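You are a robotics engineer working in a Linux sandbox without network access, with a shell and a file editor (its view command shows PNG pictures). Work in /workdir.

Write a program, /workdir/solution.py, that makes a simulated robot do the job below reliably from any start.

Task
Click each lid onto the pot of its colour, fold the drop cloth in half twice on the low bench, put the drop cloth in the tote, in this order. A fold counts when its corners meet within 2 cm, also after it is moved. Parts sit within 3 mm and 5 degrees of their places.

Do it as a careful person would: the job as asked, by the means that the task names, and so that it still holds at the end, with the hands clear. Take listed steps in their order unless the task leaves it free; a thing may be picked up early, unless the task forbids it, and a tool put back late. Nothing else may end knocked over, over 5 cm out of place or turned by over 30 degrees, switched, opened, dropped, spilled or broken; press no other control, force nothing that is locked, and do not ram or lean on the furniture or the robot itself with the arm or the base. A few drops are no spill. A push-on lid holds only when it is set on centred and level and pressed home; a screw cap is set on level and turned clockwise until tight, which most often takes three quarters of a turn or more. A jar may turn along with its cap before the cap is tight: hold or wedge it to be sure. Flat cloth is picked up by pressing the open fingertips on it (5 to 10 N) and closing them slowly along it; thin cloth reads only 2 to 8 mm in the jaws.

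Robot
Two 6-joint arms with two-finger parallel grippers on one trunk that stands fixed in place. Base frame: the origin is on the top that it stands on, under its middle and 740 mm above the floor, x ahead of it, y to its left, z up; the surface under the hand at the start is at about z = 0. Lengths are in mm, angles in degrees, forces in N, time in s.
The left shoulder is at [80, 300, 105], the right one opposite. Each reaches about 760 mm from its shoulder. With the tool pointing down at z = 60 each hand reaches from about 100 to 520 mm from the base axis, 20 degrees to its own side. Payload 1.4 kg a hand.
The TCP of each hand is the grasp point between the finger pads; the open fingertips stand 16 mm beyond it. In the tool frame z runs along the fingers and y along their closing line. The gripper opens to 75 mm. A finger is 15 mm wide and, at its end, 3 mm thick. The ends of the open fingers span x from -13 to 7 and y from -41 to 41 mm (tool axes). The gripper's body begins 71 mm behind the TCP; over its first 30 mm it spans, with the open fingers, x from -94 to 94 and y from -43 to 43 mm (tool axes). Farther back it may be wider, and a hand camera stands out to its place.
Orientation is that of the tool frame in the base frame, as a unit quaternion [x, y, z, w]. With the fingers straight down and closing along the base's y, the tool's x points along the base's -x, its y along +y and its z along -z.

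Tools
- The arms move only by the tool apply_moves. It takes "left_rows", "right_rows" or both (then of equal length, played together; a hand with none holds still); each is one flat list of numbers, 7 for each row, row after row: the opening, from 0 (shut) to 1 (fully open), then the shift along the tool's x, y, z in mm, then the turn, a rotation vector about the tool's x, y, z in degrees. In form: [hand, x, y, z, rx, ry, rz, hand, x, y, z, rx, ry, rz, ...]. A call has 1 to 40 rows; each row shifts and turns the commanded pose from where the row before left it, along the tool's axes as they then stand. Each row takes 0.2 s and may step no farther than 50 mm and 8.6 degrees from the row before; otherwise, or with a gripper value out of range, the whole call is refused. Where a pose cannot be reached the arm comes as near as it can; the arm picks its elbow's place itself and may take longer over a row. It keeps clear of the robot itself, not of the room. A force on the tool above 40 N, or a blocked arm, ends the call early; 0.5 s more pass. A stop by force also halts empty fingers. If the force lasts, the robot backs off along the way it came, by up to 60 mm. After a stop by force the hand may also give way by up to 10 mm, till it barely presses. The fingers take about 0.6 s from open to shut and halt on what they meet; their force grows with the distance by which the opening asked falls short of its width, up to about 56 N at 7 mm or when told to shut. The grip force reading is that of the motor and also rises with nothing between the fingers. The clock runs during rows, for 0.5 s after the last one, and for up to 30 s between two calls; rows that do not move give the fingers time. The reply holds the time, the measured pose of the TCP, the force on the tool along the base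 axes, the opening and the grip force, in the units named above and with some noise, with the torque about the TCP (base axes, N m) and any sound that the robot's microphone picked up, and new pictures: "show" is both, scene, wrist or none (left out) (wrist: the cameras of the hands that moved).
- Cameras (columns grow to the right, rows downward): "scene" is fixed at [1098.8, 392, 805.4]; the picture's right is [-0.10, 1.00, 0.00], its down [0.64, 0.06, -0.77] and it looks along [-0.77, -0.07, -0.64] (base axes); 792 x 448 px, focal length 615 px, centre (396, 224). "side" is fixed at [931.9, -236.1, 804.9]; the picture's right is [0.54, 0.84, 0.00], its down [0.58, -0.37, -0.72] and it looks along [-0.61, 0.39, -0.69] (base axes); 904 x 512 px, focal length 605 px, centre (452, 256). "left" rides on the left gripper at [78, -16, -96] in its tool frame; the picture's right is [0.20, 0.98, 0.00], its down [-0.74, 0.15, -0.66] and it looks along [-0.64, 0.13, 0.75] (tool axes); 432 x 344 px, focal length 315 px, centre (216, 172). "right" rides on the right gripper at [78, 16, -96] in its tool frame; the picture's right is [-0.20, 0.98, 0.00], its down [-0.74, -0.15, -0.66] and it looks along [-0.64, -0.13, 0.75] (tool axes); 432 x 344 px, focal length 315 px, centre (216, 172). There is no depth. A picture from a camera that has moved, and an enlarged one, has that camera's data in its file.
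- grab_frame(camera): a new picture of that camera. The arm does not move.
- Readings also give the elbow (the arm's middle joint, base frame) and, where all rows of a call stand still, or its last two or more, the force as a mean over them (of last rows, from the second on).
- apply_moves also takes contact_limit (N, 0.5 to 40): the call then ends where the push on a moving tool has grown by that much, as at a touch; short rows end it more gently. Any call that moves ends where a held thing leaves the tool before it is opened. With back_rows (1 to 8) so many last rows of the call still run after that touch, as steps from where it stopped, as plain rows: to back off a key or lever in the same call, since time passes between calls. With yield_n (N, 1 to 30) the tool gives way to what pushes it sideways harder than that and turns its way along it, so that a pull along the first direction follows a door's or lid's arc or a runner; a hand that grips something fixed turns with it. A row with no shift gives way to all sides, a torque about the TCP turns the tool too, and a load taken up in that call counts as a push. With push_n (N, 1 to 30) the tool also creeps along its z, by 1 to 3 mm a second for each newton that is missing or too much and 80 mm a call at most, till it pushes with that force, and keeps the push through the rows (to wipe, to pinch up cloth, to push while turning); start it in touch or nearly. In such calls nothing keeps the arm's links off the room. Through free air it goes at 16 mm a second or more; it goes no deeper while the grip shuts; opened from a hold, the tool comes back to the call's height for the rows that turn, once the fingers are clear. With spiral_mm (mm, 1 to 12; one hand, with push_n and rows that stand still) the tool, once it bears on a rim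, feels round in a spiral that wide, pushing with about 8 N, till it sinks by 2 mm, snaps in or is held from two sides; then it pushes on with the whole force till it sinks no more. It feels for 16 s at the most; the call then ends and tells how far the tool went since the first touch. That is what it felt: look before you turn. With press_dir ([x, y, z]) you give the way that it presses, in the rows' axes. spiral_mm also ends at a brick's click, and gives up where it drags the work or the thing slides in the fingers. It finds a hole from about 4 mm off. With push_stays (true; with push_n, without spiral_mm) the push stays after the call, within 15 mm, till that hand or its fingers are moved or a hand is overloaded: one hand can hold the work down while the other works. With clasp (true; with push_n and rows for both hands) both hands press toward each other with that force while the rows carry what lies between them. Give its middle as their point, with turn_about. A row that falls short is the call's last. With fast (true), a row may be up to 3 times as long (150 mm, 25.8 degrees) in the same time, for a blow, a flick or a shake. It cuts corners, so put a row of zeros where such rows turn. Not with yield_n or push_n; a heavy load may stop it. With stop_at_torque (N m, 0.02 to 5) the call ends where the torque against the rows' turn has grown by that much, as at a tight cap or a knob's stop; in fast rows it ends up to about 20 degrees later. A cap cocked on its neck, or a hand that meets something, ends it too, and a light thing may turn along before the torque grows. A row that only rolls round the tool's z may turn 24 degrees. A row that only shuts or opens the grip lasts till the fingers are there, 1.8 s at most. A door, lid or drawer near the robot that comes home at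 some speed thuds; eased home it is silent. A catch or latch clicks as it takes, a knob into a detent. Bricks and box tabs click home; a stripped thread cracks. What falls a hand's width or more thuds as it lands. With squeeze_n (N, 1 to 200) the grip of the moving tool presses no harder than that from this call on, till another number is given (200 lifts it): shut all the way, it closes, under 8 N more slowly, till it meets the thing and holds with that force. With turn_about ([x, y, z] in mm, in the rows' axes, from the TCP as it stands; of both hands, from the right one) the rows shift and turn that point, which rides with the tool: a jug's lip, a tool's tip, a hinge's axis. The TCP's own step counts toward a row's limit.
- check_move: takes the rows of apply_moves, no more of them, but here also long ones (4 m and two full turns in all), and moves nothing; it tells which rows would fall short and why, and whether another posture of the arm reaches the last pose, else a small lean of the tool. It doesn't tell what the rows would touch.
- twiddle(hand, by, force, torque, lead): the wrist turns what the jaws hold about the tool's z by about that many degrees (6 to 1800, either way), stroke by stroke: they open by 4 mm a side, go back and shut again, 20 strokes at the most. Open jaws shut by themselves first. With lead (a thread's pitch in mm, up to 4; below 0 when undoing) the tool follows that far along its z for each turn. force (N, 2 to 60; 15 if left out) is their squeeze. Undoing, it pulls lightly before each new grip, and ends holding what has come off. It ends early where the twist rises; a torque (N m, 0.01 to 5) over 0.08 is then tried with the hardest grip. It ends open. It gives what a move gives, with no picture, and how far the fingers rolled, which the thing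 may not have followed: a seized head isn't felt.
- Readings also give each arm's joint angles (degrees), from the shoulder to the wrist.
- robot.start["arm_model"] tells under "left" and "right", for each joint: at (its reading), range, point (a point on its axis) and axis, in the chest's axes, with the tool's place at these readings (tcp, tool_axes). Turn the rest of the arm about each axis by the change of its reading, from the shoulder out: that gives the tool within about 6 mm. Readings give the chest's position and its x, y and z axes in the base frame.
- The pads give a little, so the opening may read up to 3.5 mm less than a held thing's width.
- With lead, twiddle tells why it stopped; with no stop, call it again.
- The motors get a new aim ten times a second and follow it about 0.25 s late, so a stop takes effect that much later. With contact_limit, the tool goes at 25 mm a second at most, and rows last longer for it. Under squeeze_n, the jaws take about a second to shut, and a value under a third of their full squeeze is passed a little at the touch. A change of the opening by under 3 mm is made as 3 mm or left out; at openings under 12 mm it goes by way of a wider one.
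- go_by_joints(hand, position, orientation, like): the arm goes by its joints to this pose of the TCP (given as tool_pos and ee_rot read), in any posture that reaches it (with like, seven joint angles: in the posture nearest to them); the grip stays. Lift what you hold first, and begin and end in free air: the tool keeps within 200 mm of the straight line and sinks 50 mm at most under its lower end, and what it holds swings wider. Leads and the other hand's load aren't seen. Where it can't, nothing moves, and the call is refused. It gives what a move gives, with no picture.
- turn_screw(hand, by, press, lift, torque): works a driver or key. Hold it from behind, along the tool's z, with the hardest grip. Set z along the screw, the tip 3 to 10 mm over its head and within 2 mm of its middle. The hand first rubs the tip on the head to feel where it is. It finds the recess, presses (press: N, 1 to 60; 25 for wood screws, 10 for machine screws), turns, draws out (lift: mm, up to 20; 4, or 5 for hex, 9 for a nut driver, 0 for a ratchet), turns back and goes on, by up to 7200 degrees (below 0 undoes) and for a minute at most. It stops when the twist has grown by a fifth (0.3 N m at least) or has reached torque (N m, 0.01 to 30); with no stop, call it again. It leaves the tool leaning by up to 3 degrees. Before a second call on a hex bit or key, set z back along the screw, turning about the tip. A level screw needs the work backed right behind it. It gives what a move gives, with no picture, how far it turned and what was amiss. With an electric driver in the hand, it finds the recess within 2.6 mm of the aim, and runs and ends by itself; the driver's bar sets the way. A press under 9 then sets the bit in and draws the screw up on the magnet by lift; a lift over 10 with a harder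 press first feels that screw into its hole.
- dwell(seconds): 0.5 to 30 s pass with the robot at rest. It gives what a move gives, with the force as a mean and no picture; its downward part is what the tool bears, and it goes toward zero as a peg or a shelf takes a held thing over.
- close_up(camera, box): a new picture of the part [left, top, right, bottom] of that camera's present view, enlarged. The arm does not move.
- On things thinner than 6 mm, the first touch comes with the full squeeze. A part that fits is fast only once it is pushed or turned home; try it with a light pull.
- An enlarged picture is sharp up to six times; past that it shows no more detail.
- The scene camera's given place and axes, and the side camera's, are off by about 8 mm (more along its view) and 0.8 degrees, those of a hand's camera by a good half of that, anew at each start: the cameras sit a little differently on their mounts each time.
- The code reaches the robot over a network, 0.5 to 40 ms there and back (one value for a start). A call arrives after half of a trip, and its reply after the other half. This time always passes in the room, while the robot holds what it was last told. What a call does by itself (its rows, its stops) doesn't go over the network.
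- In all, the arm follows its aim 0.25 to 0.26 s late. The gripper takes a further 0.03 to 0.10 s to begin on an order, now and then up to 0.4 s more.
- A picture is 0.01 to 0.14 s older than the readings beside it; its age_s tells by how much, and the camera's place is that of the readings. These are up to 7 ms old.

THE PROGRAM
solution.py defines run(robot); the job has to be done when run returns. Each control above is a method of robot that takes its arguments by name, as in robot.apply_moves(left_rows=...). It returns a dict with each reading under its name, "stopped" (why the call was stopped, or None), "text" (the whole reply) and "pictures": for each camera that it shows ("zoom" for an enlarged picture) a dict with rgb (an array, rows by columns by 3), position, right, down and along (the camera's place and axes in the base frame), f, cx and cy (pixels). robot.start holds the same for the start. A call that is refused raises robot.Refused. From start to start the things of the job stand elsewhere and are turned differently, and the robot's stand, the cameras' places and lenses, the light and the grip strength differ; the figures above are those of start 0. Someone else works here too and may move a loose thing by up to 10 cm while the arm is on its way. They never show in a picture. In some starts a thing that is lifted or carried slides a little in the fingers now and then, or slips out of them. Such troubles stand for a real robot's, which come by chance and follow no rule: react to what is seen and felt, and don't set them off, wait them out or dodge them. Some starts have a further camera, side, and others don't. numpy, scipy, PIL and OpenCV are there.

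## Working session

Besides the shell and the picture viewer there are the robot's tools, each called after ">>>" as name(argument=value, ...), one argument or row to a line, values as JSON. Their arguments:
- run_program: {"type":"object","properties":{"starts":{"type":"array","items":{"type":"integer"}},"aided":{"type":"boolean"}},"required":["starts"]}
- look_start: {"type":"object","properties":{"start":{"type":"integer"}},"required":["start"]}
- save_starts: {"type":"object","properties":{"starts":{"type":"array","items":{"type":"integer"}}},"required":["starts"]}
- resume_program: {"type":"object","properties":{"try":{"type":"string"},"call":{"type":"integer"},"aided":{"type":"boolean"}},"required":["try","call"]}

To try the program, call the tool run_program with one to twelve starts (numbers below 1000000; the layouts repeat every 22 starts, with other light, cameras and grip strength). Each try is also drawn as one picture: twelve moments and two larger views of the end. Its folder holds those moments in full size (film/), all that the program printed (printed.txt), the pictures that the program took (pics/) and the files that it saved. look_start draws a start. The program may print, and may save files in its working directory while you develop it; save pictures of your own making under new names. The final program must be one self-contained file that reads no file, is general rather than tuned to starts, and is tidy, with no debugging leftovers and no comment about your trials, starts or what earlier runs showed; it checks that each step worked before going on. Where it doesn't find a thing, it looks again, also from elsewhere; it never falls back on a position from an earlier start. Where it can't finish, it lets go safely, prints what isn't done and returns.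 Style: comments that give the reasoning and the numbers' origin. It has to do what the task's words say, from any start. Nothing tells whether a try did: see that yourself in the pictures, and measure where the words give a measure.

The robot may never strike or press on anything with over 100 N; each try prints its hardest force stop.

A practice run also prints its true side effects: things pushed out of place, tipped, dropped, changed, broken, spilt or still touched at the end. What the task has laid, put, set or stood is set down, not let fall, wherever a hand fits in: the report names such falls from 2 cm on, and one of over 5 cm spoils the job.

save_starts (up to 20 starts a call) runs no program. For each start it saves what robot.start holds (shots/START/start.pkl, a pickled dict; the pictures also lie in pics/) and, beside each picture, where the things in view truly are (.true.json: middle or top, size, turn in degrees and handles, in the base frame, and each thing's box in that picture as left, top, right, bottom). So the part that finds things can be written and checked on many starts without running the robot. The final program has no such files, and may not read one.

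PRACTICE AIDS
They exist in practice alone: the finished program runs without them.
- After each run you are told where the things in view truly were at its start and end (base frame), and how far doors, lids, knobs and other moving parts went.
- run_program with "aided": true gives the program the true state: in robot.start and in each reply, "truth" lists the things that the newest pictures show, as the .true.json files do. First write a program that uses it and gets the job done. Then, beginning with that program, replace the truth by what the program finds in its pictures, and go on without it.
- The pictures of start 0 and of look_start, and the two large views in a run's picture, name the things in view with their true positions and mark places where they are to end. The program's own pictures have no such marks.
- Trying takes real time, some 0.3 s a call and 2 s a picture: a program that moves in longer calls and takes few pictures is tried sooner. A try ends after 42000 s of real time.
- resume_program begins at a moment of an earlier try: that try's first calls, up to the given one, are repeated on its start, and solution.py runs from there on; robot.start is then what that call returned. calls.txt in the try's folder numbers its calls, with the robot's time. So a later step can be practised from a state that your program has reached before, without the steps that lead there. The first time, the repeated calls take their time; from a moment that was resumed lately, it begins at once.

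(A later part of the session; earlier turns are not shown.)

```bash
cd /workdir; cat src/e_lids.py; cat dev/devtools.py; cat dev/ov.sh dev/nt.sh; sh dev/ov.sh 085 | cut -c1-400
```

```text
# ----------------------------------------------------------------------------
# The lids
# ----------------------------------------------------------------------------

LID_JAW = 64.0  # 7 mm of air on each side of a lid, and still clear of its neighbours
RIM = BOARD_TOP + Pot.HEIGHT
SINK = 7.0  # a centred lid drops this far over the rim; the snap is one more mm


def lid_grip(foot, axes, yaw, lean):
    """Fingertip place and tool axes that hold a lid by its wall, the tips 2 mm above its
    foot. The pads' middle line slants 15 degrees to the tool."""
    ahead = 5 * np.tan(np.asarray(lean) - 15 * DEG)[..., None]
    return foot + (along(yaw) * ahead + 2 * UP) @ axes.T, axes @ tool_axes(yaw, lean)


class HeldLid(Lid):
    """A lid in the fingers; grip is its foot and its axes in the tool's frame."""

    def __init__(self, lid, arm):
        super().__init__(lid.colour, lid.place, [1.5, 1.5, 1.5, 2 * DEG, 2 * DEG, 1e-4])
        place, tool = arm.pose
        # Shutting centres the lid between the pads.
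        self.grip = (lid.place - place) @ tool * [1, 0, 1], tool.T @ lid.axes

    def ride(self, shot):
        axis = shot.tool @ self.grip[1][:, 2]
        tilt = unit(np.cross(UP, axis)) * np.arccos(np.clip(axis[2], -1, 1))
        self.pose.expected[:] = self.pose.value[:] = np.r_[shot.tcp + shot.tool @ self.grip[0], tilt]

    def measure(self, shot):
        """Takes the grip from the picture, since the lid may have slid. False if it is gone."""
        for reach in (6, 16):
            self.ride(shot)
            self.pose.give[:5] = np.repeat([reach / 4, reach / 3 * DEG], [3, 2])
            if quality(lock_on(shot, [self], [self.pose], reach)) > 0.5:
                self.grip = (self.place - shot.tcp) @ shot.tool, shot.tool.T @ self.axes
                return True
        return False

    def level_at(self, foot, yaw):
        """The hand's pose that holds the lid level, with its foot there."""
        tool = self.grip[1].T
        tool = turn(2, yaw + np.pi / 2 - heading(tool[:, 1])) @ tool
        return foot - tool @ self.grip[0], tool


class LidFitter(Surveyor):
    def look_closely(self, arm, held=None):
        """A picture that ties the arm to the pots and lids right where it is."""
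        shot = self.hand_shot(arm)
        shot.play.value[:] = arm.local
        shot.update()
        if held:
            held.ride(shot)
        if self.align(shot, 10, [held] if held else []):
            arm.local = shot.play.value.copy()
        return shot

    def plan_lid(self, lid, pot, tried):
        """The arm, the lean and the two yaws with the most room at the lid and at the pot."""
        yaws = np.arange(-180, 180, 10) * DEG
        best = None
        for arm, lean in itertools.product(self.arms, np.arange(-20, 61, 5) * DEG):
            costs = []
            for foot, axes, ignore in ((lid.place, lid.axes, [lid]),
                                       (at_height(pot.place, RIM - SINK), np.eye(3), [lid, pot])):
                tip, tool = lid_grip(foot, axes, yaws, lean + 0 * yaws)
                q = np.array([arm.for_tip(tip + up * UP, tool) for up in (0, 45, 75 - foot[2])])
                room = arm.room_in_joints(q).min(0) / DEG
                gap = self.clearance(arm, q[:2], LID_JAW, ignore, touch=4).min(0)
                cost = np.maximum(12 - room, 0) + np.maximum(10 - gap, 0)
                cost += 2 * np.abs(q[0, :, 4]) + 1.5 * np.abs(q[0, :, 5])
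                costs.append(np.where((room > 2.5) & (gap > 1), cost, np.inf))
            # A retry takes the lid another way.
            for tried_arm, tried_lean, tried_yaw in tried:
                costs[0] += 15 * (tried_arm is arm and abs(tried_lean - lean) < 8 * DEG) * (
                    np.abs(yaws - tried_yaw) < 25 * DEG)
            total = costs[0][:, None] + costs[1] + np.abs(yaws[:, None] - yaws)
            pick, place = np.unravel_index(total.argmin(), total.shape)
            cost = total.min() + abs(lean / DEG - 5) / 4 + norm(self.board - arm.base) / 15
            if np.isfinite(cost) and (best is None or cost < best[0]):
                best = cost, arm, lean, yaws[pick], yaws[place]
        if best is None:
            raise Trouble(f"the {lid.colour} lid lies out of reach")
        return best[1:]

    def pick_lid(self, arm, lid, yaw, lean):
        self.set_jaws({arm: LID_JAW})
        tip, tool = lid_grip(lid.place, lid.axes, yaw, lean)
        self.travel(arm, arm.for_tip(tip + 45 * lid.axes[:, 2], tool))
        earlier = [s for s in self.sightings if s.body is lid]
        for above in (18, 0):
            shot = self.look_closely(arm)
            seen = match_all(shot, [lid], 4, self.bodies)
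            adjust(earlier + seen, [lid.pose])
            note('lid seen', quality(seen), lid.place, lid.pose.value[3:5] / DEG)
            if quality(seen) < 0.4:
                raise Trouble(f"the {lid.colour} lid is not where it was")
            tip, tool = lid_grip(lid.place, lid.axes, yaw, lean)
            self.straight(arm, tip + above * lid.axes[:, 2] - tool @ TIP, tool, speed=45)
        self.settle(arm, tip, 2.5)
        held = HeldLid(lid, arm)
        self.set_jaws({arm: 0}, 5)
        self.wait(arm, 1)
        note('grip', arm.opening, arm.tip - tip)
        if not 43 < arm.opening < 53:
            raise Trouble(f"the fingers missed the {lid.colour} lid")
        return held

    def off_pot(self, arm, held, pot):
        """Looks, and gives the way from the lid's foot to the middle of the pot's rim."""
        shot = self.look_closely(arm, held)
        if arm.opening < 40 or not held.measure(shot):
            raise Trouble(f"the {held.colour} lid has slipped out")
        # The pot as this very picture shows it: what errors remain then cancel out.
        seen = Pot(pot.colour, pot.place, [0.5, 0.5, 0.2, 1e-4, 1e-4, 1e-4])
        others = [body for body in self.bodies if body is not pot] + [held]
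        sightings = trace([shot], seen, others, 3)
        if sightings and sightings[0].visible > 20 and quality(sightings) < 0.3:
            raise Trouble(f"the {held.colour} pot is not where it was")
        note('off pot', at_height(seen.place, RIM) - held.place, 'tilt', held.axes[:2, 2] / DEG, 'grip', held.grip[0])
        return at_height(seen.place, RIM) - held.place

    def dip(self, arm, depth):
        """Lowers the hand by the shoulder alone. That arc is nearly upright, and no other
        joint stirs in its friction."""
        step = depth / -arm.jacobian(arm.q, arm.tip)[2, 1]
        lead = np.sign(depth) * arm.friction(arm.q)[1]
        aim = arm.aim + np.eye(6)[1] * (step + lead - arm.lead[1])
        arm.lead[1] = lead
        self.send({arm: np.linspace(arm.aim, aim, 6)[1:]})

    def set_lid_on(self, arm, held, pot, yaw):
        """Centres the lid just above the rim and lets it down, till it drops over the rim."""
        for _ in range(5):
            for _ in range(6):
                shift = self.off_pot(arm, held, pot) + 3.5 * UP
                tilt = norm(held.axes[:2, 2])
                if tilt > 3.2 * DEG or norm(shift) > 7:
                    self.straight(arm, *held.level_at(held.place + shift + UP, yaw), speed=30)
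                elif norm(shift[:2]) > 0.9 or abs(shift[2]) > 2.5:
                    self.settle(arm, arm.tip + shift * [1, 1, abs(shift[2]) > 1.5], 0.6)
                else:
                    break
            self.dip(arm, 3.5 - shift[2] + SINK + 6)
            if self.off_pot(arm, held, pot)[2] > SINK / 2:
                return
            self.dip(arm, -SINK - 7)
        raise Trouble(f"the {held.colour} lid does not go over the rim")

    def press_home(self, arm, most):
        """Presses ever harder till the snap is heard."""
        self.sounds = ""
        for force in range(6, most + 1, 4):
            if not self.bear(arm, -force * UP):
                return "snap" in self.sounds
            if "snap" in self.sounds:
                break
        note('pressed', force, self.reply[arm.name + '_force'], self.sounds)
        self.bear(arm, 0 * UP)
        return "snap" in self.sounds

    def lid_on_pot(self, arm, pot):
        """The lid as seen on its pot, or None if it does not sit there, centred and level."""
        lid = Lid(pot.colour, at_height(pot.place, RIM - SINK), [2, 2, 2, 3 * DEG, 3 * DEG, 1e-4])
        shot = self.look_closely(arm, None)
        sure = quality(lock_on(shot, [lid], [lid.pose], 6))
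        off = lid.place - at_height(pot.place, RIM - SINK)
        note('on pot', sure, off, lid.pose.value[3:5] / DEG)
        sits = norm(off[:2]) < 3 and abs(off[2]) < 3 and norm(lid.axes[:2, 2]) < 5 * DEG
        return lid if sure > 0.5 and sits else None

    def press_with_fingertips(self, arm, lid):
        """A push on the lid's middle levels it, which the rigid grip may have kept it from."""
        self.set_jaws({arm: 0}, 4)
        top, tool = lid.place + Lid.HEIGHT * UP, arm.pose[1]
        self.straight(arm, top + 6 * UP - tool @ TIP, speed=40)
        self.settle(arm, top + 4 * UP, 1.5)
        self.dip(arm, 10)
        snapped = self.press_home(arm, 34)
        self.dip(arm, -28)
        self.set_jaws({arm: LID_JAW}, 3)
        return snapped

    def fit_lid(self, colour, tried):
        if colour not in self.lids or colour not in self.pots:
            raise Trouble(f"the {colour} lid or its pot is not in sight")
        lid, pot = self.lids[colour], self.pots[colour]
        arm, lean, yaw, pot_yaw = self.plan_lid(lid, pot, tried)
        tried.append((arm, lean, yaw))
        note(colour, arm.name, lean / DEG, yaw / DEG, pot_yaw / DEG)
        self.park(square_round(self.board, 160, 40, 20), [self.other(arm)])
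        try:
            held = self.pick_lid(arm, lid, yaw, lean)
            del self.lids[colour]
            self.things = self.bodies
            self.carry_lid(arm, held, lid, pot, pot_yaw)
            snapped = self.press_home(arm, 26)
        finally:
            self.set_jaws({arm: LID_JAW}, 3)
            self.dip(arm, -np.clip(85 - arm.tip[2], 5, 70))
        lid = self.lid_on_pot(arm, pot)
        for _ in range(2):
            if lid and not snapped:
                snapped = self.press_with_fingertips(arm, lid)
                lid = self.lid_on_pot(arm, pot)
        if not snapped:
            raise Trouble(f"the {colour} lid has not snapped on")
        self.capped[colour] = lid or Lid(colour, at_height(pot.place, RIM - SINK), Lid.GIVE)
        self.things = self.bodies

    def carry_lid(self, arm, held, lid, pot, yaw):
        """Brings the lid onto its pot; if that fails, back down where it came from."""
        start = arm.pose
        above = RIM + 16
        lift = max(above + 25 * norm(lid.axes[:2, 2]) - lid.place[2], 12)
        raised = start[0] + lift * UP, start[1]

        def move(*poses):
            lines = [pose_line(a, b) for a, b in zip((arm.pose, *poses), poses)]
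            self.follow({arm: np.vstack([arm.inverse(*line) for line in lines])}, 90)

        try:
            move(raised, held.level_at(at_height(pot.place, above), yaw))
            self.set_lid_on(arm, held, pot, yaw)
        except Trouble:
            if arm.opening > 40:
                move((arm.pose[0] + 12 * UP, arm.pose[1]), raised, start)
            raise

    def fit_lids(self):
        """Gives what could not be done."""
        undone = []
        for colour in sorted(HUES, key=lambda c: norm(self.pots[c].place) if c in self.pots else 0):
            tried = []
            for tries_left in range(5, -1, -1):
                try:
                    self.fit_lid(colour, tried)
                    break
                except Trouble as trouble:
                    note('trouble:', trouble)
                    if not tries_left:
                        undone.append(str(trouble))
                    self.look_again(min(self.arms, key=lambda arm: norm(arm.base - self.board)))
        return undone
import pickle, time, traceback, sys, os
np.set_printoptions(precision=1, suppress=True, linewidth=170)
_take = Mover.take
def take(self, reply):
    _take(self, reply)
    extra = [l for l in reply['text'].split('\n') if not any(l.startswith(a) for a in ('clock', 'stops so far', 'left_', 'right_', 'chest', 'left joints', 'right joints', 'pics/', 'picture', 'Picture'))]
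    if (extra or reply['stopped']) and not os.environ.get('QUIET'): note('   !', reply['clock'], reply['stopped'], [e[:150] for e in extra])
Mover.take = take
def slim(r):
    return dict(r, pictures={c: dict(p, rgb=int(p['rgb'].sum(dtype=np.int64))) for c, p in r.get('pictures', {}).items()})
class Recorder:
    def __init__(s, robot):
        s._r = robot; s.start = robot.start; s.Refused = robot.Refused; s.n = 0
        s._f = open('replies.pkl', 'wb'); pickle.dump(('start', {}, slim(robot.start)), s._f); s.truth = robot.start.get('truth')
    def __getattr__(s, name):
        def call(**k):
            r = getattr(s._r, name)(**k); s.n += 1; CALLS[0] = s.n
            pickle.dump((name, k, slim(r)), s._f); s._f.flush()
            if r.get('truth'): s.truth = r['truth']
            return r
        return call
def run(robot):
    main(robot if type(robot).__name__ == 'Replay' else Recorder(robot))
LOG = []
def note(*a):
    line = ' '.join('%.2f' % x if isinstance(x, float) else str(x) for x in a)
    if os.environ.get('QUIET'): return
    if os.path.basename(os.getcwd()) == 'dev': print(line)
    else: open('notes.txt', 'a').write('%d: %s\n' % (CALLS[0], line))
CALLS = [0]
class _P(pickle.Pickler):
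    def persistent_id(s, o):
        if isinstance(o, type) and globals().get(o.__name__) is o and o.__module__ == _P.__module__: return o.__name__
        if isinstance(o, Recorder): return 'robot'
def save(m, name='state', **more):
    m.__dict__.update(more)
    for s in [*m.wide.values(), *m.mounts.values()]: s.__dict__.pop('scores', None); s.__dict__.pop('tints', None)
    _P(open(name + '.pkl', 'wb')).dump(dict(m.__dict__, sightings=[])); print('saved', name, 'after own call', CALLS[0])
def load(robot, run, kind, name='state'):
    import glob
    class U(pickle.Unpickler):
        def persistent_load(s, n): return robot if n == 'robot' else globals()[n]
    d = U(open(glob.glob('/workdir/runs/%s*/%s.pkl' % (run, name))[0], 'rb')).load()
    m = kind.__new__(kind); m.__dict__.update(d)
    for u in m.cameras.values(): u.expected = u.value.copy(); u.give = u.give * 0.05
    return m
def cloth(m, text=''):
    t = [t for t in m.robot.truth if t['name'] == 'drop cloth']
    if not t: print(text, 'cloth not in view'); return None
    c = np.array(t[0]['own_corners']); print(text, 't=%.0f' % m.reply['clock'], c.astype(int).tolist(), 'sides', norm(c - np.roll(c, -1, 0)), 'open', t[0]['lies_open'], 'top', t[0]['top_z']); return c
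def peek(m, text='', box=None):
    n = 'side' if 'side' in m.wide else 'scene'
    m.robot.grab_frame(camera=n); return cloth(m, text)
def keep(m, shot, tag=''):
    if os.path.basename(os.getcwd()) == 'dev' or not m.robot.truth: return
    t = [t for t in m.robot.truth if t['name'] == 'drop cloth']
    d = dict(rgb=shot.rgb, place=shot.place, axes=shot.axes, f=shot.f, centre=shot.centre, hidden=np.packbits(shot.hidden > 0), hand=isinstance(shot, HandShot), tag=tag, call=CALLS[0],
             corners=np.array(t[0]['own_corners']) if t else None, middle=t[0]['centre'] if t else None)
    pickle.dump(d, open('kept.pkl', 'ab'))
for d in runs/$1_*; do echo "== ${d##*/}: $(grep -E '##|TROUBLE' $d/notes.txt | grep -v -E '## (flaps|trouble|hang|half)' | sed -E 's/^([0-9]+): ## /\1 /; s/ t=[0-9]+ \[\[.*\]\] sides \[[^]]*\]//; s/\(.([lr]).,\s*([0-9]), ([0-9]+), [0-9.]+, .([FNr]).\)/\1\2\4/g; s/[][,]//g; s/: TROUBLE/ !!/' | cut -c1-70 | tr '\n' '|')"; done
cd /workdir; cat runs/$1*/notes.txt | grep -v ': carry' | sed -E "s/sides \[[^]]*\]//; s/, /,/g; s/  +/ /g; s/angle 90 straight 0.00 //" | cut -c1-${2:-170}
== 085_start0: 76 end l2r|96 tail 343 l2r r0N|111 span 530 l2r r0N|141 span 329 l1F r0N|178 span 582 l2F r0N|209 span 334 l2F r3F|268 span 346 l2N r3N|303 span 587 l1N r3N|336 span 345 l2F r3N|383 span 588 l1F r3N|413 span 317 l1F r0F|450 !! the cloth was not carried through: stopped in row 9 (right hand|473 tail 399 l1F r3N|489 span 579 l1F r3N|520 span 319 l1F r0F|578 span 323 l1N r0N|613 span 5
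== 085_start1: 86 end r2r|103 tail 326 l0r r2r|117 span 470 l0r r2r|149 span 285 l0r r1F|191 span 557 l0r r2F|215 !! no corner of the cloth lies flat |237 tail 450 l0r r2F|244 span 472 l0r r2F|284 span 318 l3F r2F|301 put |332 nipped l0F r1F|354 placed l0F r1F|358 folded |369 patted |398 side 231 l3r r3r|401 dragged l3r r3r|407 creep l3r r3r|412 creep l3r r3r|417 creep l3r r3r|425 placed l3r r3r|4
== 085_start10: 84 end r0r|103 tail 230 l2N r0r|118 span 402 l2N r0r|145 !! no corner of the cloth lies flat |167 tail 450 l2N r0N|180 span 597 l2N r0N|212 span 354 l2N r3F|237 !! no corner of the cloth lies flat |259 tail 450 l2N r0r|271 span 563 l2N r0r|303 span 360 l2N r3F|339 span 495 l2N r0F|342 !! the cloth was not carried through: stopped in row 15 (right han|378 end l1r|397 tail 401 l1r r3
== 085_start12: 76 end l2N|95 tail 450 l2N r0r|109 span 593 l2N r0r|158 span 425 l3N r0r|185 !! no corner of the cloth lies flat |226 end l0r|243 tail 346 l0r r2r|255 span 445 l0r r2r|297 span 424 l1N r2r|321 !! no corner of the cloth lies flat |354 end l3N|373 tail 450 l3N r1r|386 span 569 l3N r1r|417 span 329 l0F r1r|444 !! no corner of the cloth lies flat |474 end l3N|493 tail 305 l3N r1N|509 s
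== 085_start13: 85 end l0r|102 tail 319 l0r r2r|113 span 412 l0r r2r|158 span 494 l1N r2r|203 span 481 l0N r2r|227 !! no corner of the cloth lies flat |269 end l2r|290 tail 358 l2r r0r|302 span 462 l2r r0r|333 span 358 l3F r0r|357 !! no corner of the cloth lies flat |395 end l0r|421 tail 230 l0r r2r|434 span 373 l0r r2r|482 span 530 l0N r2r|512 span 238 l3F r2r|551 span 526 l0F r2r|582 span 329 l0
== 085_start14: 81 end r2r|102 tail 373 l0r r2r|112 span 438 l0r r2r|144 span 320 l0r r1F|168 !! no corner of the cloth lies flat |197 end r2N|216 tail 450 l0r r2N|229 span 579 l0r r2N|259 span 298 l0r r1F|300 span 574 l0r r2F|331 span 333 l3F r2F|367 put |395 nipped l0F r1F|417 placed l3F r1F|421 folded |432 patted |462 side 227 l3r r0r|465 dragged l3r r0r|471 creep l3r r0r|476 creep l3r r0r|481 
== 085_start15: 102 end l2r|121 tail 346 l2r r0r|137 span 542 l2r r0r|167 span 322 l1F r0r|214 span 583 l2F r0r|244 span 333 l2F r3F|279 put |307 nipped l1F r0F|327 placed l1F r0F|331 folded |342 patted |383 side 233 l3r r0r|386 dragged l3r r0r|392 creep l3r r0r|397 creep l3r r0r|402 creep l3r r0r|409 placed l3r r0r|416 folded |425 patted |446 scooped l0r|449 stow 1 l0r|452 stow 2 l0r|455 stow 3 l
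== 085_start19: 84 end l0r|102 tail 273 l0r r2N|120 span 502 l0r r2N|151 span 334 l3F r2N|186 span 587 l0F r2N|216 span 324 l0F r1F|233 put |260 nipped l3F r2F|280 placed l3F r2F|284 folded |295 patted |322 side 221 l1r r2r|325 dragged l1r r2r|331 creep l1r r2r|336 creep l1r r2r|341 creep l1r r1r|348 placed l1r r1r|355 folded |364 patted |383 scooped l1r|386 stow 1 l1r|389 stow 2 l1r|392 stow 3 l1
== 085_start3: 99 end l0r|126 tail 257 l0r r2N|142 span 459 l0r r2N|172 span 304 l3F r2N|210 span 585 l0F r2N|242 span 331 l0F r1F|259 put |287 nipped l3F r2F|307 placed l3F r2F|311 folded |322 patted |355 placed l2r|399 !! a corner of the cloth is not to be had |427 end l0N|444 tail 434 l0N r2N|454 span 503 l0N r2N|500 span 464 l1N r2N|524 !! no corner of the cloth lies flat |547 tail 313 l0r r2N
== 085_start5: 85 end r0r|103 tail 290 l2N r0r|123 span 572 l2N r0r|153 span 320 l2N r3F|177 !! no corner of the cloth lies flat |199 tail 450 l2N r0r|212 span 570 l2N r0r|244 span 345 l2N r3F|279 span 583 l2N r0F|310 span 315 l1F r0F|337 put |365 nipped l2F r3F|508 span 325 l2N r3F|549 span 592 l2N r0F|580 span 317 l1F r0F|617 put |647 nipped l2F r3F|673 placed l2F r3F|677 folded |688 patted |710
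== 085_start6: 83 end r2r|102 tail 408 l0r r2r|114 span 518 l0r r2r|157 span 401 l0r r3N|181 !! no corner of the cloth lies flat |210 end r1N|230 tail 441 l3r r1N|241 span 532 l3r r1N|269 span 246 l3r r2F|318 span 501 l3r r1N|362 span 421 l3r r0N|386 !! no corner of the cloth lies flat |421 end r0N|438 tail 437 l2r r0N|447 span 485 l2r r0N|491 span 477 l2r r1N|515 !! no corner of the cloth lies fl
== 085_start7: 87 end l0N|115 tail 340 l0N r2r|124 span 393 l0N r2r|168 span 424 l1N r2r|192 !! no corner of the cloth lies flat |235 end l1r|253 tail 450 l1r r3r|260 span 461 l1r r2r|305 span 462 l0N r2r|332 !! no corner of the cloth lies flat |376 end l1r|395 tail 450 l1r r3N|408 span 574 l1r r3N|449 span 337 l2F r3N|486 span 594 l1F r3N|516 span 332 l1F r0F|533 put |564 nipped l2F r3F|584 place
```

```bash
cd /workdir; for r in 063 064 065 066 067 068 069 070 071 072 073 074 075 076 077 078; do for d in runs/${r}_*; do echo "== $d: $(grep -E 'MAX|TROUBLE' $d/notes.txt | sed -E 's/^[0-9]+: //; s/ tip.*//; s/MAX //; s/ xy /\//' | tr '\n' ' ' | cut -c1-200)"; done; done; ls exp; ls runs/070*; python3 dev/gaps.py 085_start1 085_start14 085_start15 085_start19 085_start5 085_start7 | cut -c1-250
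```

```text
== runs/063_start4: 
== runs/064_start4: 22/17 22/17 21/16 20/16 27/16 20/19 20/20 20/20 
== runs/065_start4: 
== runs/066_start4: 19/16 15/11 64/64 109/109 159/159 212/209 205/203 204/202 
== runs/067_start4: 17/17 o 3.10 18/16 38/38 57/57 99/99 153/144 192/191 197/197 
== runs/068_start4: 26/26 o 3.40 49/45 112/111 218/209 235/228 241/239 213/213 245/245 245/244 
== runs/069_start4: tote [397.  600.7   0. ] 14.64 18/18 19/19 o 2.00 yaw -75.27 19/19 19/18 18/17 23/23 17/17 50/23 
== runs/070_start4: 19/19 o 2.00 yaw -75.33 56/54 59/59 63/63 62/61 67/67 71/71 71/71 72/72 72/72 
== runs/071_start4: 
== runs/072_start4: 
== runs/073_start4: 19/18 27/27 
== runs/074_start4: 20/19 23/22 
== runs/075_start4: 18/17 19/18 19/18 19/15 16/15 28/11 21/18 21/18 20/17 
== runs/076_start4: 21/16 V [-161.3 -276.9    3.5] others [[1.0, 3.0, -3.0], [3.0, 3.0, 6.0], [4.0, -12.0, 11.0]] 21/16 V [-162.  -275.7    3.5] others [[2.0, 3.0, -3.0], [3.0, 3.0, 6.0], [6.0, -12.0, 11.0]] 19/15 V [-23
== runs/077_start4: 21/16 V [-161.3 -276.9    3.5] others [[1.0, 3.0, -3.0], [3.0, 3.0, 6.0], [4.0, -12.0, 11.0]] 21/15 V [-162.  -275.7    3.5] others [[1.0, 3.0, -3.0], [3.0, 3.0, 6.0], [5.0, -12.0, 11.0]] 19/15 V [-15
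== runs/078_start4: 21/17 V [-162.2 -276.7    3.5] others [[3.0, 2.0, -3.0], [3.0, 3.0, 7.0], [4.0, -13.0, 11.0]] 20/15 V [-162.  -275.7    3.5] others [[2.0, 3.0, -3.0], [3.0, 3.0, 6.0], [5.0, -12.0, 11.0]] 20/15 V [-21
_x.py
c0.py
c1.py
cross.py
e1.py
e2.py
e3.py
e4.py
f1.py
f2.py
f3.py
lab_crease.py
lab_cross.py
lab_drag.py
lab_flip.py
lab_nip.py
lab_pinch.py
lab_stow.py
lab_sweep.py
lab_turn.py
lab_twist.py
lab_way.py
n1.py
n2.py
sol020.py
util.py
calls.txt
film.png
kept.pkl
notes.txt
printed.txt
replies.pkl
solution.py
== 085_start1
   215: TROUBLE no corner of the cloth lies flat 
  nipped    t=572 0-3 152 1-2 157 | 0-1 309 2-3 323 0-2 348 1-3 355 [[241,-55,18],[422,-305,2],[551,-214,5],[357,44,17]]
  placed    t=605 0-3  35 1-2  33 | 0-1 310 2-3 343 0-2 328 1-3 327 [[282,-50,26],[451,-310,11],[437,-339,1],[257,-46,1]]
  folded    t=608 0-3  26 1-2  18 | 0-1 334 2-3 343 0-2 340 1-3 339 [[265,-46,21],[449,-325,3],[437,-339,1],[249,-51,1]]
  patted    t=620 0-3  10 1-2  18 | 0-1 336 2-3 345 0-2 345 1-3 337 [[253,-48,7],[446,-324,3],[437,-340,1],[246,-52,1]]
  side 231  t=660 0-3  14 1-2  18 | 0-1 278 2-3 289 0-2 290 1-3 277 [[297,-60,42],[435,-299,3],[428,-316,1],[297,-59,28]]
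  dragged   t=664 0-3  13 1-2  17 | 0-1 294 2-3 299 0-2 303 1-3 289 [[245,-13,198],[358,-202,3],[352,-218,1],[245,-8,185]]
  placed    t=689 0-3  14 1-2  17 | 0-1  24 2-3  36 0-2  36 1-3  20 [[360,-204,24],[362,-215,2],[357,-232,1],[362,-197,11]]
  folded    t=694 0-3  27 1-2  20 | 0-1  15 2-3  34 0-2  10 1-3  17 [[362,-226,8],[361,-211,3],[356,-231,1],[359,-200,16]]
  patted    t=704 0-3  20 1-2  20 | 0-1  15 2-3  27 0-2   9 1-3  17 [[360,-228,7],[359,-213,3],[355,-233,1],[354,-213,20]]
  scooped   t=728 0-3  23 1-2  20 | 0-1  16 2-3  28 0-2   8 1-3  17 [[363,-222,6],[362,-206,3],[357,-226,1],[356,-204,19]]
  stow 1    t=730 0-3  23 1-2  21 | 0-1  16 2-3  29 0-2   9 1-3  17 [[396,-179,6],[390,-164,3],[391,-185,1],[385,-163,20]]
  stow 2    t=732 0-3  23 1-2  21 | 0-1  16 2-3  29 0-2  10 1-3  18 [[416,-117,6],[407,-104,2],[411,-125,1],[403,-104,20]]
  stow 3    t=734 0-3  23 1-2  21 | 0-1  15 2-3  30 0-2  10 1-3  18 [[398,-48,6],[392,-34,2],[392,-55,1],[387,-32,20]]
  stow 4    t=737 0-3  24 1-2  20 | 0-1  17 2-3  29 0-2  17 1-3  24 [[469,95,12],[457,106,6],[459,86,1],[451,96,28]]
  stow 5    t=740 0-3  21 1-2  13 | 0-1  31 2-3  46 0-2  42 1-3  38 [[467,212,15],[450,211,41],[438,212,46],[462,232,11]]
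  stow 6    t=742 0-3 139 1-2  15 | 0-1  17 2-3 146 0-2  17 1-3 133 [[397,167,28],[397,175,12],[383,171,18],[498,262,14]]
  stowed    t=750 0-3 140 1-2  15 | 0-1  17 2-3 147 0-2  17 1-3 133 [[397,167,28],[397,175,12],[383,171,18],[498,263,13]]
== 085_start14
   168: TROUBLE no corner of the cloth lies flat 
  nipped    t=680 0-3 110 1-2 138 | 0-1 311 2-3 313 0-2 339 1-3 331 [[268,-27,18],[418,-299,2],[539,-231,4],[363,28,2]]
  placed    t=713 0-3  27 1-2  29 | 0-1 317 2-3 337 0-2 336 1-3 319 [[294,-34,27],[437,-317,8],[424,-343,1],[286,-35,1]]
  folded    t=717 0-3  19 1-2  13 | 0-1 339 2-3 337 0-2 349 1-3 326 [[271,-31,10],[428,-332,3],[425,-345,1],[287,-37,1]]
  patted    t=729 0-3  19 1-2  15 | 0-1 339 2-3 338 0-2 351 1-3 326 [[269,-31,7],[428,-331,3],[425,-346,1],[286,-37,1]]
  side 227  t=772 0-3  13 1-2  14 | 0-1 281 2-3 297 0-2 294 1-3 284 [[314,-48,37],[412,-310,3],[411,-324,1],[315,-43,25]]
  dragged   t=777 0-3  13 1-2  13 | 0-1 285 2-3 293 0-2 295 1-3 283 [[264,1,197],[355,-188,3],[355,-201,1],[268,9,187]]
  placed    t=804 0-3  13 1-2   6 | 0-1  32 2-3  38 0-2  38 1-3  31 [[364,-181,23],[361,-206,3],[359,-212,1],[372,-178,12]]
  folded    t=810 0-3  34 1-2   6 | 0-1  17 2-3  39 0-2  17 1-3  34 [[373,-212,12],[359,-206,3],[360,-212,1],[374,-178,16]]
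  patted    t=820 0-3  23 1-2   4 | 0-1  16 2-3  26 0-2  15 1-3  23 [[373,-215,8],[358,-209,3],[360,-212,1],[370,-193,16]]
  scooped   t=845 0-3  26 1-2   4 | 0-1  16 2-3  28 0-2  14 1-3  24 [[377,-210,8],[363,-204,3],[365,-208,1],[371,-185,16]]
  stow 1    t=847 0-3  27 1-2   5 | 0-1  16 2-3  28 0-2  14 1-3  24 [[406,-169,7],[390,-166,3],[393,-170,1],[394,-146,16]]
  stow 2    t=849 0-3  28 1-2   4 | 0-1  18 2-3  29 0-2  16 1-3  25 [[428,-103,6],[410,-104,3],[413,-107,1],[412,-82,16]]
  stow 3    t=851 0-3  27 1-2   4 | 0-1  17 2-3  30 0-2  16 1-3  26 [[428,-28,7],[411,-30,3],[414,-33,1],[413,-7,16]]
  stow 4    t=854 0-3  29 1-2  14 | 0-1  15 2-3  34 0-2  18 1-3  19 [[477,229,14],[463,227,21],[473,221,30],[448,234,10]]
  stow 5    t=856 0-3  28 1-2  16 | 0-1  18 2-3  39 0-2  25 1-3  25 [[491,232,23],[474,233,30],[474,217,35],[471,248,10]]
  stow 6    t=859 0-3  47 1-2   2 | 0-1 114 2-3 136 0-2 115 1-3 134 [[511,231,37],[417,166,28],[417,164,29],[502,269,10]]
  stowed    t=867 0-3  47 1-2   2 | 0-1 116 2-3 137 0-2 117 1-3 135 [[512,231,36],[416,166,28],[416,164,29],[502,269,10]]
== 085_start15
  nipped    t=498 0-3 141 1-2 179 | 0-1 307 2-3 332 0-2 351 1-3 362 [[226,173,1],[305,470,2],[477,419,5],[353,111,4]]
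  placed    t=528 0-3  45 1-2  34 | 0-1 312 2-3 349 0-2 332 1-3 333 [[262,177,4],[347,478,15],[327,503,1],[217,171,3]]
  folded    t=530 0-3  21 1-2  18 | 0-1 337 2-3 349 0-2 349 1-3 338 [[239,165,4],[338,488,3],[327,503,1],[218,171,3]]
  patted    t=542 0-3  17 1-2  17 | 0-1 342 2-3 349 0-2 354 1-3 338 [[220,160,2],[332,484,3],[323,499,1],[206,170,3]]
  side 233  t=601 0-3  20 1-2  17 | 0-1 289 2-3 294 0-2 303 1-3 281 [[270,176,37],[326,458,3],[318,473,1],[254,188,36]]
  dragged   t=604 0-3 142 1-2  16 | 0-1 213 2-3 311 0-2 228 1-3 300 [[281,144,69],[290,347,3],[283,362,1],[214,128,194]]
  placed    t=630 0-3 192 1-2  16 | 0-1 205 2-3  37 0-2 222 1-3  23 [[415,184,3],[286,344,3],[277,358,1],[289,329,21]]
  folded    t=640 0-3 191 1-2  16 | 0-1 205 2-3  32 0-2 222 1-3  17 [[415,184,3],[287,345,3],[277,358,1],[291,330,10]]
  patted    t=649 0-3 192 1-2  15 | 0-1 208 2-3  32 0-2 223 1-3  18 [[415,184,3],[285,347,3],[276,359,1],[290,330,8]]
  scooped   t=677 0-3 187 1-2  12 | 0-1 205 2-3  37 0-2 214 1-3  24 [[413,182,3],[294,350,3],[296,362,1],[293,326,9]]
  stow 1    t=679 0-3 189 1-2  13 | 0-1 205 2-3  36 0-2 215 1-3  23 [[448,209,4],[304,356,3],[304,369,1],[305,333,9]]
  stow 2    t=683 0-3 186 1-2  12 | 0-1 205 2-3  40 0-2 213 1-3  28 [[453,488,27],[262,417,4],[251,423,3],[287,405,9]]
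  stow 3    t=685 0-3 185 1-2  12 | 0-1 204 2-3  44 0-2 213 1-3  31 [[465,524,33],[264,501,6],[254,509,6],[287,479,9]]
  stow 4    t=687 0-3 186 1-2  12 | 0-1 198 2-3  68 0-2 205 1-3  56 [[467,558,67],[270,578,55],[264,587,61],[288,541,17]]
  stow 5    t=690 0-3 186 1-2  12 | 0-1 199 2-3  76 0-2 202 1-3  64 [[491,616,7],[300,672,5],[300,684,5],[305,609,19]]
  stow 6    t=692 0-3 188 1-2  10 | 0-1 201 2-3  82 0-2 203 1-3  71 [[502,626,7],[354,763,5],[360,772,5],[327,697,9]]
  stowed    t=699 0-3 188 1-2  10 | 0-1 201 2-3  82 0-2 203 1-3  71 [[502,626,7],[354,763,5],[360,772,5],[327,697,9]]
== 085_start19
  nipped    t=436 0-3  99 1-2 130 | 0-1 346 2-3 312 0-2 338 1-3 357 [[447,300,17],[327,-25,15],[220,49,11],[354,331,2]]
  placed    t=466 0-3  29 1-2  24 | 0-1 347 2-3 314 0-2 331 1-3 332 [[381,374,1],[236,58,3],[255,68,15],[394,350,12]]
  folded    t=469 0-3   8 1-2  13 | 0-1 347 2-3 337 0-2 343 1-3 341 [[381,374,1],[236,58,3],[242,60,15],[383,366,3]]
  patted    t=481 0-3   8 1-2   3 | 0-1 351 2-3 343 0-2 349 1-3 344 [[381,374,1],[232,56,2],[234,57,4],[383,366,3]]
  side 221  t=522 0-3   7 1-2  10 | 0-1 292 2-3 290 0-2 297 1-3 285 [[376,354,1],[280,81,40],[282,76,49],[377,347,3]]
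  dragged   t=525 0-3   8 1-2   9 | 0-1 304 2-3 303 0-2 309 1-3 297 [[317,235,1],[233,19,198],[237,18,207],[318,227,3]]
  placed    t=548 0-3   8 1-2   8 | 0-1  37 2-3  33 0-2  40 1-3  30 [[319,245,1],[328,216,23],[331,220,30],[320,237,3]]
  folded    t=559 0-3   8 1-2  17 | 0-1  27 2-3  13 0-2  16 1-3  20 [[319,245,1],[332,223,12],[325,239,15],[320,237,3]]
  patted    t=570 0-3   3 1-2  21 | 0-1  27 2-3   9 0-2   9 1-3  26 [[319,245,1],[332,223,11],[324,243,9],[317,243,2]]
  scooped   t=595 0-3   3 1-2  21 | 0-1  26 2-3   9 0-2   9 1-3  25 [[330,246,1],[340,223,10],[333,243,9],[327,244,2]]
  stow 1    t=598 0-3   3 1-2  20 | 0-1  25 2-3   9 0-2   8 1-3  25 [[329,249,1],[342,229,11],[332,247,9],[326,247,2]]
  stow 2    t=602 0-3   2 1-2  22 | 0-1  27 2-3   8 0-2   8 1-3  27 [[297,274,1],[322,280,12],[300,276,9],[298,272,2]]
  stow 3    t=604 0-3   2 1-2  22 | 0-1  28 2-3   8 0-2   9 1-3  27 [[301,322,1],[325,329,15],[304,323,10],[302,320,2]]
  stow 4    t=606 0-3   4 1-2  22 | 0-1  25 2-3   9 0-2  10 1-3  22 [[303,385,36],[325,376,45],[303,378,44],[305,386,40]]
  stow 5    t=608 0-3   4 1-2  20 | 0-1  16 2-3   6 0-2   9 1-3  20 [[296,473,5],[310,469,13],[290,475,12],[292,475,6]]
  stow 6    t=610 0-3   3 1-2  21 | 0-1  17 2-3   6 0-2   9 1-3  19 [[297,559,5],[309,550,13],[292,563,12],[295,562,6]]
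  stowed    t=618 0-3   3 1-2  21 | 0-1  17 2-3   6 0-2   9 1-3  19 [[297,559,5],[309,550,13],[292,563,12],[295,562,6]]
== 085_start5
   177: TROUBLE no corner of the cloth lies flat 
  nipped    t=647 0-3 129 1-2  95 | 0-1 302 2-3 304 0-2 329 1-3 316 [[504,-250,4],[364,18,2],[275,-14,16],[384,-298,10]]
  span 325  t=871 0-3 482 1-2 467 | 0-1 335 2-3 308 0-2 582 1-3 560 [[405,-311,68],[461,19,96],[357,10,552],[367,-298,549]]
  flaps     t=883 0-3 329 1-2 287 | 0-1 231 2-3 226 0-2 342 1-3 420 [[297,-37,1],[387,176,10],[623,29,83],[578,-193,74]]
  span 592  t=939 0-3 444 1-2 451 | 0-1 325 2-3 336 0-2 559 1-3 166 [[392,-547,555],[322,-366,294],[351,11,540],[345,-202,279]]
  flaps     t=950 0-3 397 1-2 374 | 0-1 295 2-3 240 0-2 529 1-3 148 [[495,-247,71],[375,14,1],[617,263,141],[442,144,26]]
  span 317  t=994 0-3 479 1-2 448 | 0-1 283 2-3 352 0-2 574 1-3 541 [[391,-286,550],[371,-3,540],[470,75,110],[414,-271,71]]
  put       t=1065 0-3 150 1-2 130 | 0-1 315 2-3 354 0-2 370 1-3 353 [[521,-245,4],[400,46,14],[271,29,1],[384,-307,6]]
  nipped    t=1110 0-3 130 1-2  94 | 0-1 314 2-3 317 0-2 344 1-3 325 [[501,-245,4],[376,44,2],[284,23,9],[376,-281,9]]
  placed    t=1145 0-3  28 1-2  21 | 0-1 321 2-3 293 0-2 312 1-3 303 [[383,-345,4],[277,-41,1],[270,-54,17],[390,-322,19]]
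  folded    t=1148 0-3   5 1-2  30 | 0-1 322 2-3 314 0-2 317 1-3 320 [[382,-344,5],[273,-40,1],[257,-53,24],[382,-341,10]]
  patted    t=1160 0-3   6 1-2  29 | 0-1 321 2-3 324 0-2 326 1-3 319 [[381,-344,3],[269,-43,1],[245,-48,17],[381,-342,9]]
  placed    t=1190 0-3   5 1-2  35 | 0-1 320 2-3 319 0-2 322 1-3 318 [[377,-341,4],[258,-43,1],[255,-44,36],[377,-338,9]]
  side 187  t=1231 0-3   5 1-2  38 | 0-1 291 2-3 270 0-2 272 1-3 289 [[381,-318,4],[274,-47,22],[309,-55,9],[382,-315,9]]
  dragged   t=1235 0-3   5 1-2  49 | 0-1 291 2-3 272 0-2 277 1-3 287 [[343,-214,4],[239,25,135],[270,0,165],[343,-211,9]]
  placed    t=1261 0-3   5 1-2  43 | 0-1  49 2-3  25 0-2  23 1-3  47 [[349,-222,5],[335,-175,11],[326,-217,3],[350,-220,10]]
  folded    t=1266 0-3   3 1-2  52 | 0-1  49 2-3  46 0-2  45 1-3  47 [[349,-222,5],[327,-179,17],[304,-223,1],[350,-220,8]]
  patted    t=1276 0-3   4 1-2  52 | 0-1  51 2-3  47 0-2  45 1-3  49 [[348,-223,3],[326,-179,17],[303,-223,1],[350,-221,7]]
  scooped   t=1303 0-3   5 1-2  53 | 0-1  51 2-3  47 0-2  45 1-3  50 [[353,-219,2],[330,-175,17],[308,-221,1],[355,-218,7]]
  stow 1    t=1306 0-3   4 1-2  53 | 0-1  51 2-3  46 0-2  45 1-3  50 [[409,-137,2],[375,-101,17],[366,-151,1],[410,-136,6]]
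  stow 2    t=1308 0-3   4 1-2  52 | 0-1  51 2-3  46 0-2  44 1-3  49 [[422,-109,2],[387,-75,17],[380,-124,1],[423,-107,6]]
  stow 3    t=1310 0-3   6 1-2  52 | 0-1  51 2-3  47 0-2  44 1-3  49 [[452,-46,2],[414,-15,17],[412,-65,1],[454,-43,7]]
  stow 4    t=1312 0-3  18 1-2  49 | 0-1  49 2-3  45 0-2  30 1-3  51 [[509,140,71],[470,155,45],[487,148,91],[519,149,58]]
  stow 5    t=1315 0-3  15 1-2  30 | 0-1  62 2-3  62 0-2  71 1-3  57 [[487,134,66],[477,178,23],[500,196,32],[500,140,59]]
  stow 6    t=1317 0-3  16 1-2  93 | 0-1  82 2-3  46 0-2  32 1-3  79 [[467,130,22],[493,207,9],[439,131,6],[483,129,21]]
  stowed    t=1325 0-3  17 1-2  93 | 0-1  82 2-3  46 0-2  31 1-3  79 [[466,130,22],[493,207,9],[439,131,6],[483,129,21]]
== 085_start7
   192: TROUBLE no corner of the cloth lies flat 
   332: TROUBLE no corner of the cloth lies flat 
  nipped    t=944 0-3  90 1-2  93 | 0-1 317 2-3 315 0-2 312 1-3 342 [[326,141,40],[415,445,16],[322,453,19],[244,148,2]]
  placed    t=974 0-3  26 1-2  42 | 0-1 351 2-3 307 0-2 330 1-3 328 [[275,132,2],[361,473,4],[373,446,34],[294,151,2]]
  folded    t=977 0-3  23 1-2   3 | 0-1 348 2-3 329 0-2 350 1-3 328 [[279,134,1],[361,473,4],[362,474,7],[295,151,3]]
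  patted    t=989 0-3  22 1-2   3 | 0-1 352 2-3 333 0-2 353 1-3 332 [[267,125,2],[353,467,4],[352,468,7],[282,142,3]]
  side 232  t=1032 0-3  10 1-2   3 | 0-1 285 2-3 282 0-2 285 1-3 282 [[312,157,42],[348,438,4],[348,438,7],[312,159,32]]
  dragged   t=1036 0-3  10 1-2   3 | 0-1 303 2-3 295 0-2 301 1-3 297 [[272,89,197],[297,322,4],[297,322,7],[270,89,187]]
  placed    t=1058 0-3  11 1-2   4 | 0-1  33 2-3  33 0-2  32 1-3  34 [[309,311,24],[297,335,4],[297,336,8],[304,304,17]]
  folded    t=1064 0-3   6 1-2   3 | 0-1  20 2-3  22 0-2  19 1-3  22 [[301,319,16],[297,335,4],[297,336,7],[295,316,16]]
  patted    t=1073 0-3  12 1-2   2 | 0-1  13 2-3  18 0-2  14 1-3  18 [[299,323,7],[297,336,3],[297,337,5],[291,324,16]]
  scooped   t=1096 0-3  11 1-2   4 | 0-1  13 2-3  18 0-2  15 1-3  16 [[323,326,7],[320,339,3],[324,341,4],[316,329,15]]
  stow 1    t=1098 0-3  10 1-2   8 | 0-1  13 2-3  18 0-2  15 1-3  13 [[331,332,7],[323,342,4],[330,347,4],[324,334,15]]
  stow 2    t=1103 0-3   9 1-2   7 | 0-1  12 2-3  17 0-2  14 1-3  14 [[256,404,8],[245,399,4],[242,406,4],[253,399,16]]
  stow 3    t=1105 0-3   9 1-2   8 | 0-1  15 2-3  15 0-2  14 1-3  13 [[225,490,8],[212,483,4],[211,491,4],[220,486,15]]
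  stow 4    t=1107 0-3   9 1-2  14 | 0-1  17 2-3  15 0-2  13 1-3  14 [[227,596,19],[215,594,6],[216,604,16],[220,589,19]]
  stow 5    t=1110 0-3  12 1-2  26 | 0-1  20 2-3  15 0-2  22 1-3  29 [[251,639,45],[243,650,30],[246,658,55],[251,643,57]]
  stow 6    t=1112 0-3  17 1-2  25 | 0-1   8 2-3  18 0-2  27 1-3  21 [[289,683,71],[284,682,64],[292,704,53],[295,699,71]]
  drawn     t=1115 0-3  21 1-2  25 | 0-1  13 2-3  24 0-2  35 1-3  22 [[292,674,72],[285,682,64],[293,704,54],[299,694,76]]
  drawn     t=1118 0-3  23 1-2  25 | 0-1  18 2-3  29 0-2  41 1-3  20 [[298,666,69],[290,682,65],[298,705,56],[305,686,78]]
  stowed    t=1126 0-3  23 1-2  25 | 0-1  18 2-3  30 0-2  40 1-3  20 [[298,665,68],[290,681,65],[298,704,56],[305,685,79]]
```

```bash
cd /workdir; for r in 063 064 065 069 070 071 072 076 077 078; do echo "=== $r"; awk '/^def main/{p=1} p' runs/${r}_start4/solution.py | cut -c1-260; grep -E '## ' runs/${r}_start4/notes.txt | tail -n 2 | cut -c1-170; done
```

```text
=== 063
def main(robot):
    m=load(robot,'062_start4',Stower,'twice');m.take(robot.start)
    m.stow(m.lower,170)
27: ## stow 5 t=1166 [[268, 651, 34], [260, 654, 47], [285, 638, 44], [419, 479, 8]] sides [ 15  29 211 230] [('l', 0, 15, 4.1, 'r')]
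35: ## stowed t=1174 [[262, 668, 15], [240, 649, 5], [264, 642, 48], [415, 478, 2]] sides [ 30  49 227 244] []
=== 064
def main(robot):
    m,frame,width,T=setup(robot);a=m.left
    m.take_stack(a,m.lower[m.right],scoop(26),spread=20,both_ways=True);see(m,'shut');note(spread(m))
    drag(m,a,[V(535,250,20),V(480,370,40),T(-40,-140,88),T(-30,-20,80),T(20,60,55),T(115,75,20)])
    finish(m,a)
30: ## s5 t=1168 [[292, 617, 5], [290, 621, 9], [294, 609, 16], [288, 601, 5]] sides [ 6 14 14 16] [('l', 1, 212, 2.4, 'r')]
36: ## end t=1173 [[292, 617, 5], [290, 621, 9], [294, 609, 15], [288, 601, 5]] sides [ 6 14 14 16] []
=== 065
def main(robot): lab(robot,(40,15,0),(34,9,0))
=== 069
def main(robot):
    m,frame,width,T=setup(robot);a=m.left
    note('tote',m.tote.place,heading(m.tote.axes[:,0])/DEG,spread(m))
    c=Corner(frame(-170),frame.yaw+np.pi/4)
    c=m.take_stack(a,c,scoop(20),spread=20,both_ways=True);see(m,'scooped');note(spread(m),'o',a.opening,'yaw',yaw_of(a.pose[1])/DEG)
    y0=yaw_of(a.pose[1])/DEG;d=along(118*DEG);p=at_height(a.tip,0)
    stops=[p+40*d+60*UP,p+150*d+130*UP,p+300*d+170*UP,T(-80,-150,170),T(-45,-30,110),T(20,55,65),T(115,75,20)]
    drag(m,a,stops,[y0,y0,y0,y0-10,y0-30,y0-50,y0-70]);finish(m,a)
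28: ## s4 t=1167 [[357, 413, 1], [343, 418, 1], [359, 423, 3], [359, 411, 1]] sides [14 16 12  2] [('l', 2, 174, 2.0, 'r')]
31: ## s5 t=1170 [[406, 480, 37], [400, 479, 27], [383, 477, 5], [385, 481, 55]] sides [11 27 50 27] [('l', 3, 179, 2.0, 'r')]
=== 070
def main(robot):
    m,frame,width,T=setup(robot);a=m.left
    c=Corner(frame(-170),frame.yaw+np.pi/4)
    c=m.take_stack(a,c,scoop(20),spread=20,both_ways=True);note(spread(m),'o',a.opening,'yaw',yaw_of(a.pose[1])/DEG)
    y0=yaw_of(a.pose[1])/DEG;d=along(118*DEG);p=at_height(a.tip,0)
    def go(stops,yaw=None,speed=120):
        m.carry({a:stops},None if yaw is None else {a:tool_axes(yaw*DEG)},speed=speed,rest=3);see(m,'g');note(spread(m),'tip',a.tip,'yaw %.0f'%(yaw_of(a.pose[1])/DEG))
    go([p+30*d+80*UP,p+120*d+220*UP,p+200*d+300*UP])
    go([p+260*d+400*UP])
    go([T(-90,-60,390)])
    go([T(-90,-60,305)])
    go([T(-20,-15,255)])
    go([T(60,40,160)])
    drag(m,a,[T(100,62,70),T(110,70,25)],[yaw_of(a.pose[1])/DEG]*2);finish(m,a)
35: ## s1 t=1177 [[380, 616, 5], [355, 637, 5], [363, 633, 6], [407, 587, 5]] sides [32  9 63 39] [('l', 0, 135, 2.0, 'r')]
42: ## end t=1186 [[380, 616, 5], [355, 637, 5], [363, 633, 6], [407, 587, 5]] sides [32  9 63 39] []
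=== 071
def main(robot):
    m,frame,width,T=setup(robot);a=m.left
    c=Corner(frame(-170),frame.yaw+np.pi/4)
    c=m.take_stack(a,c,nip(3,-1),layered=True,spread=20);see(m,'nipped');note(spread(m),'o',a.opening,'yaw',yaw_of(a.pose[1])/DEG)
    drag(m,a,[V(480,5,25),V(540,20,40),V(590,100,60)]);finish(m,a)
69: ## placed t=1222 [[340, 261, 3], [333, 269, 10], [339, 253, 15], [342, 264, 1]] sides [12 17 18  4] [('l', 2, 247, 2.7, 'r')]
86: ## placed t=1243 [[347, 251, 3], [340, 258, 11], [346, 243, 15], [348, 253, 1]] sides [12 16 17  3] [('l', 2, 246, 3.4, 'r')]
=== 072
def main(robot):
    m=load(robot,'062_start4',Stower,'twice');m.take(robot.start)
    note(m.stow(m.lower))
43: ## drawn t=1180 [[304, 674, 5], [293, 666, 14], [301, 656, 17], [302, 664, 5]] sides [16 13 14 10] [('l', 0, 171, 2.7, 'r')]
50: ## stowed t=1188 [[304, 674, 5], [293, 666, 14], [302, 656, 17], [302, 664, 5]] sides [16 13 14 10] []
=== 076
def main(robot): variant(robot,((-110,-140,88),(-120,-20,85),(-80,68,75),(20,78,55),(118,78,25)))
30: ## end t=1176 [[276, 685, 23], [333, 696, 20], [370, 692, 12], [263, 679, 5]] sides [ 58  38 108  23] []
=== 077
def main(robot): variant(robot,((15,-140,88),(15,-20,80),(25,68,50),(70,76,35),(118,78,25)))
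30: ## end t=1178 [[299, 602, 6], [298, 606, 11], [302, 595, 16], [298, 588, 5]] sides [ 6 12 13 14] []
=== 078
def main(robot): variant(robot,((-60,-150,80),(-45,-80,72),(-10,0,55),(45,62,35),(118,78,25)))
30: ## end t=1174 [[288, 621, 6], [286, 624, 12], [291, 616, 15], [285, 608, 5]] sides [ 7  9 14 13] []
```

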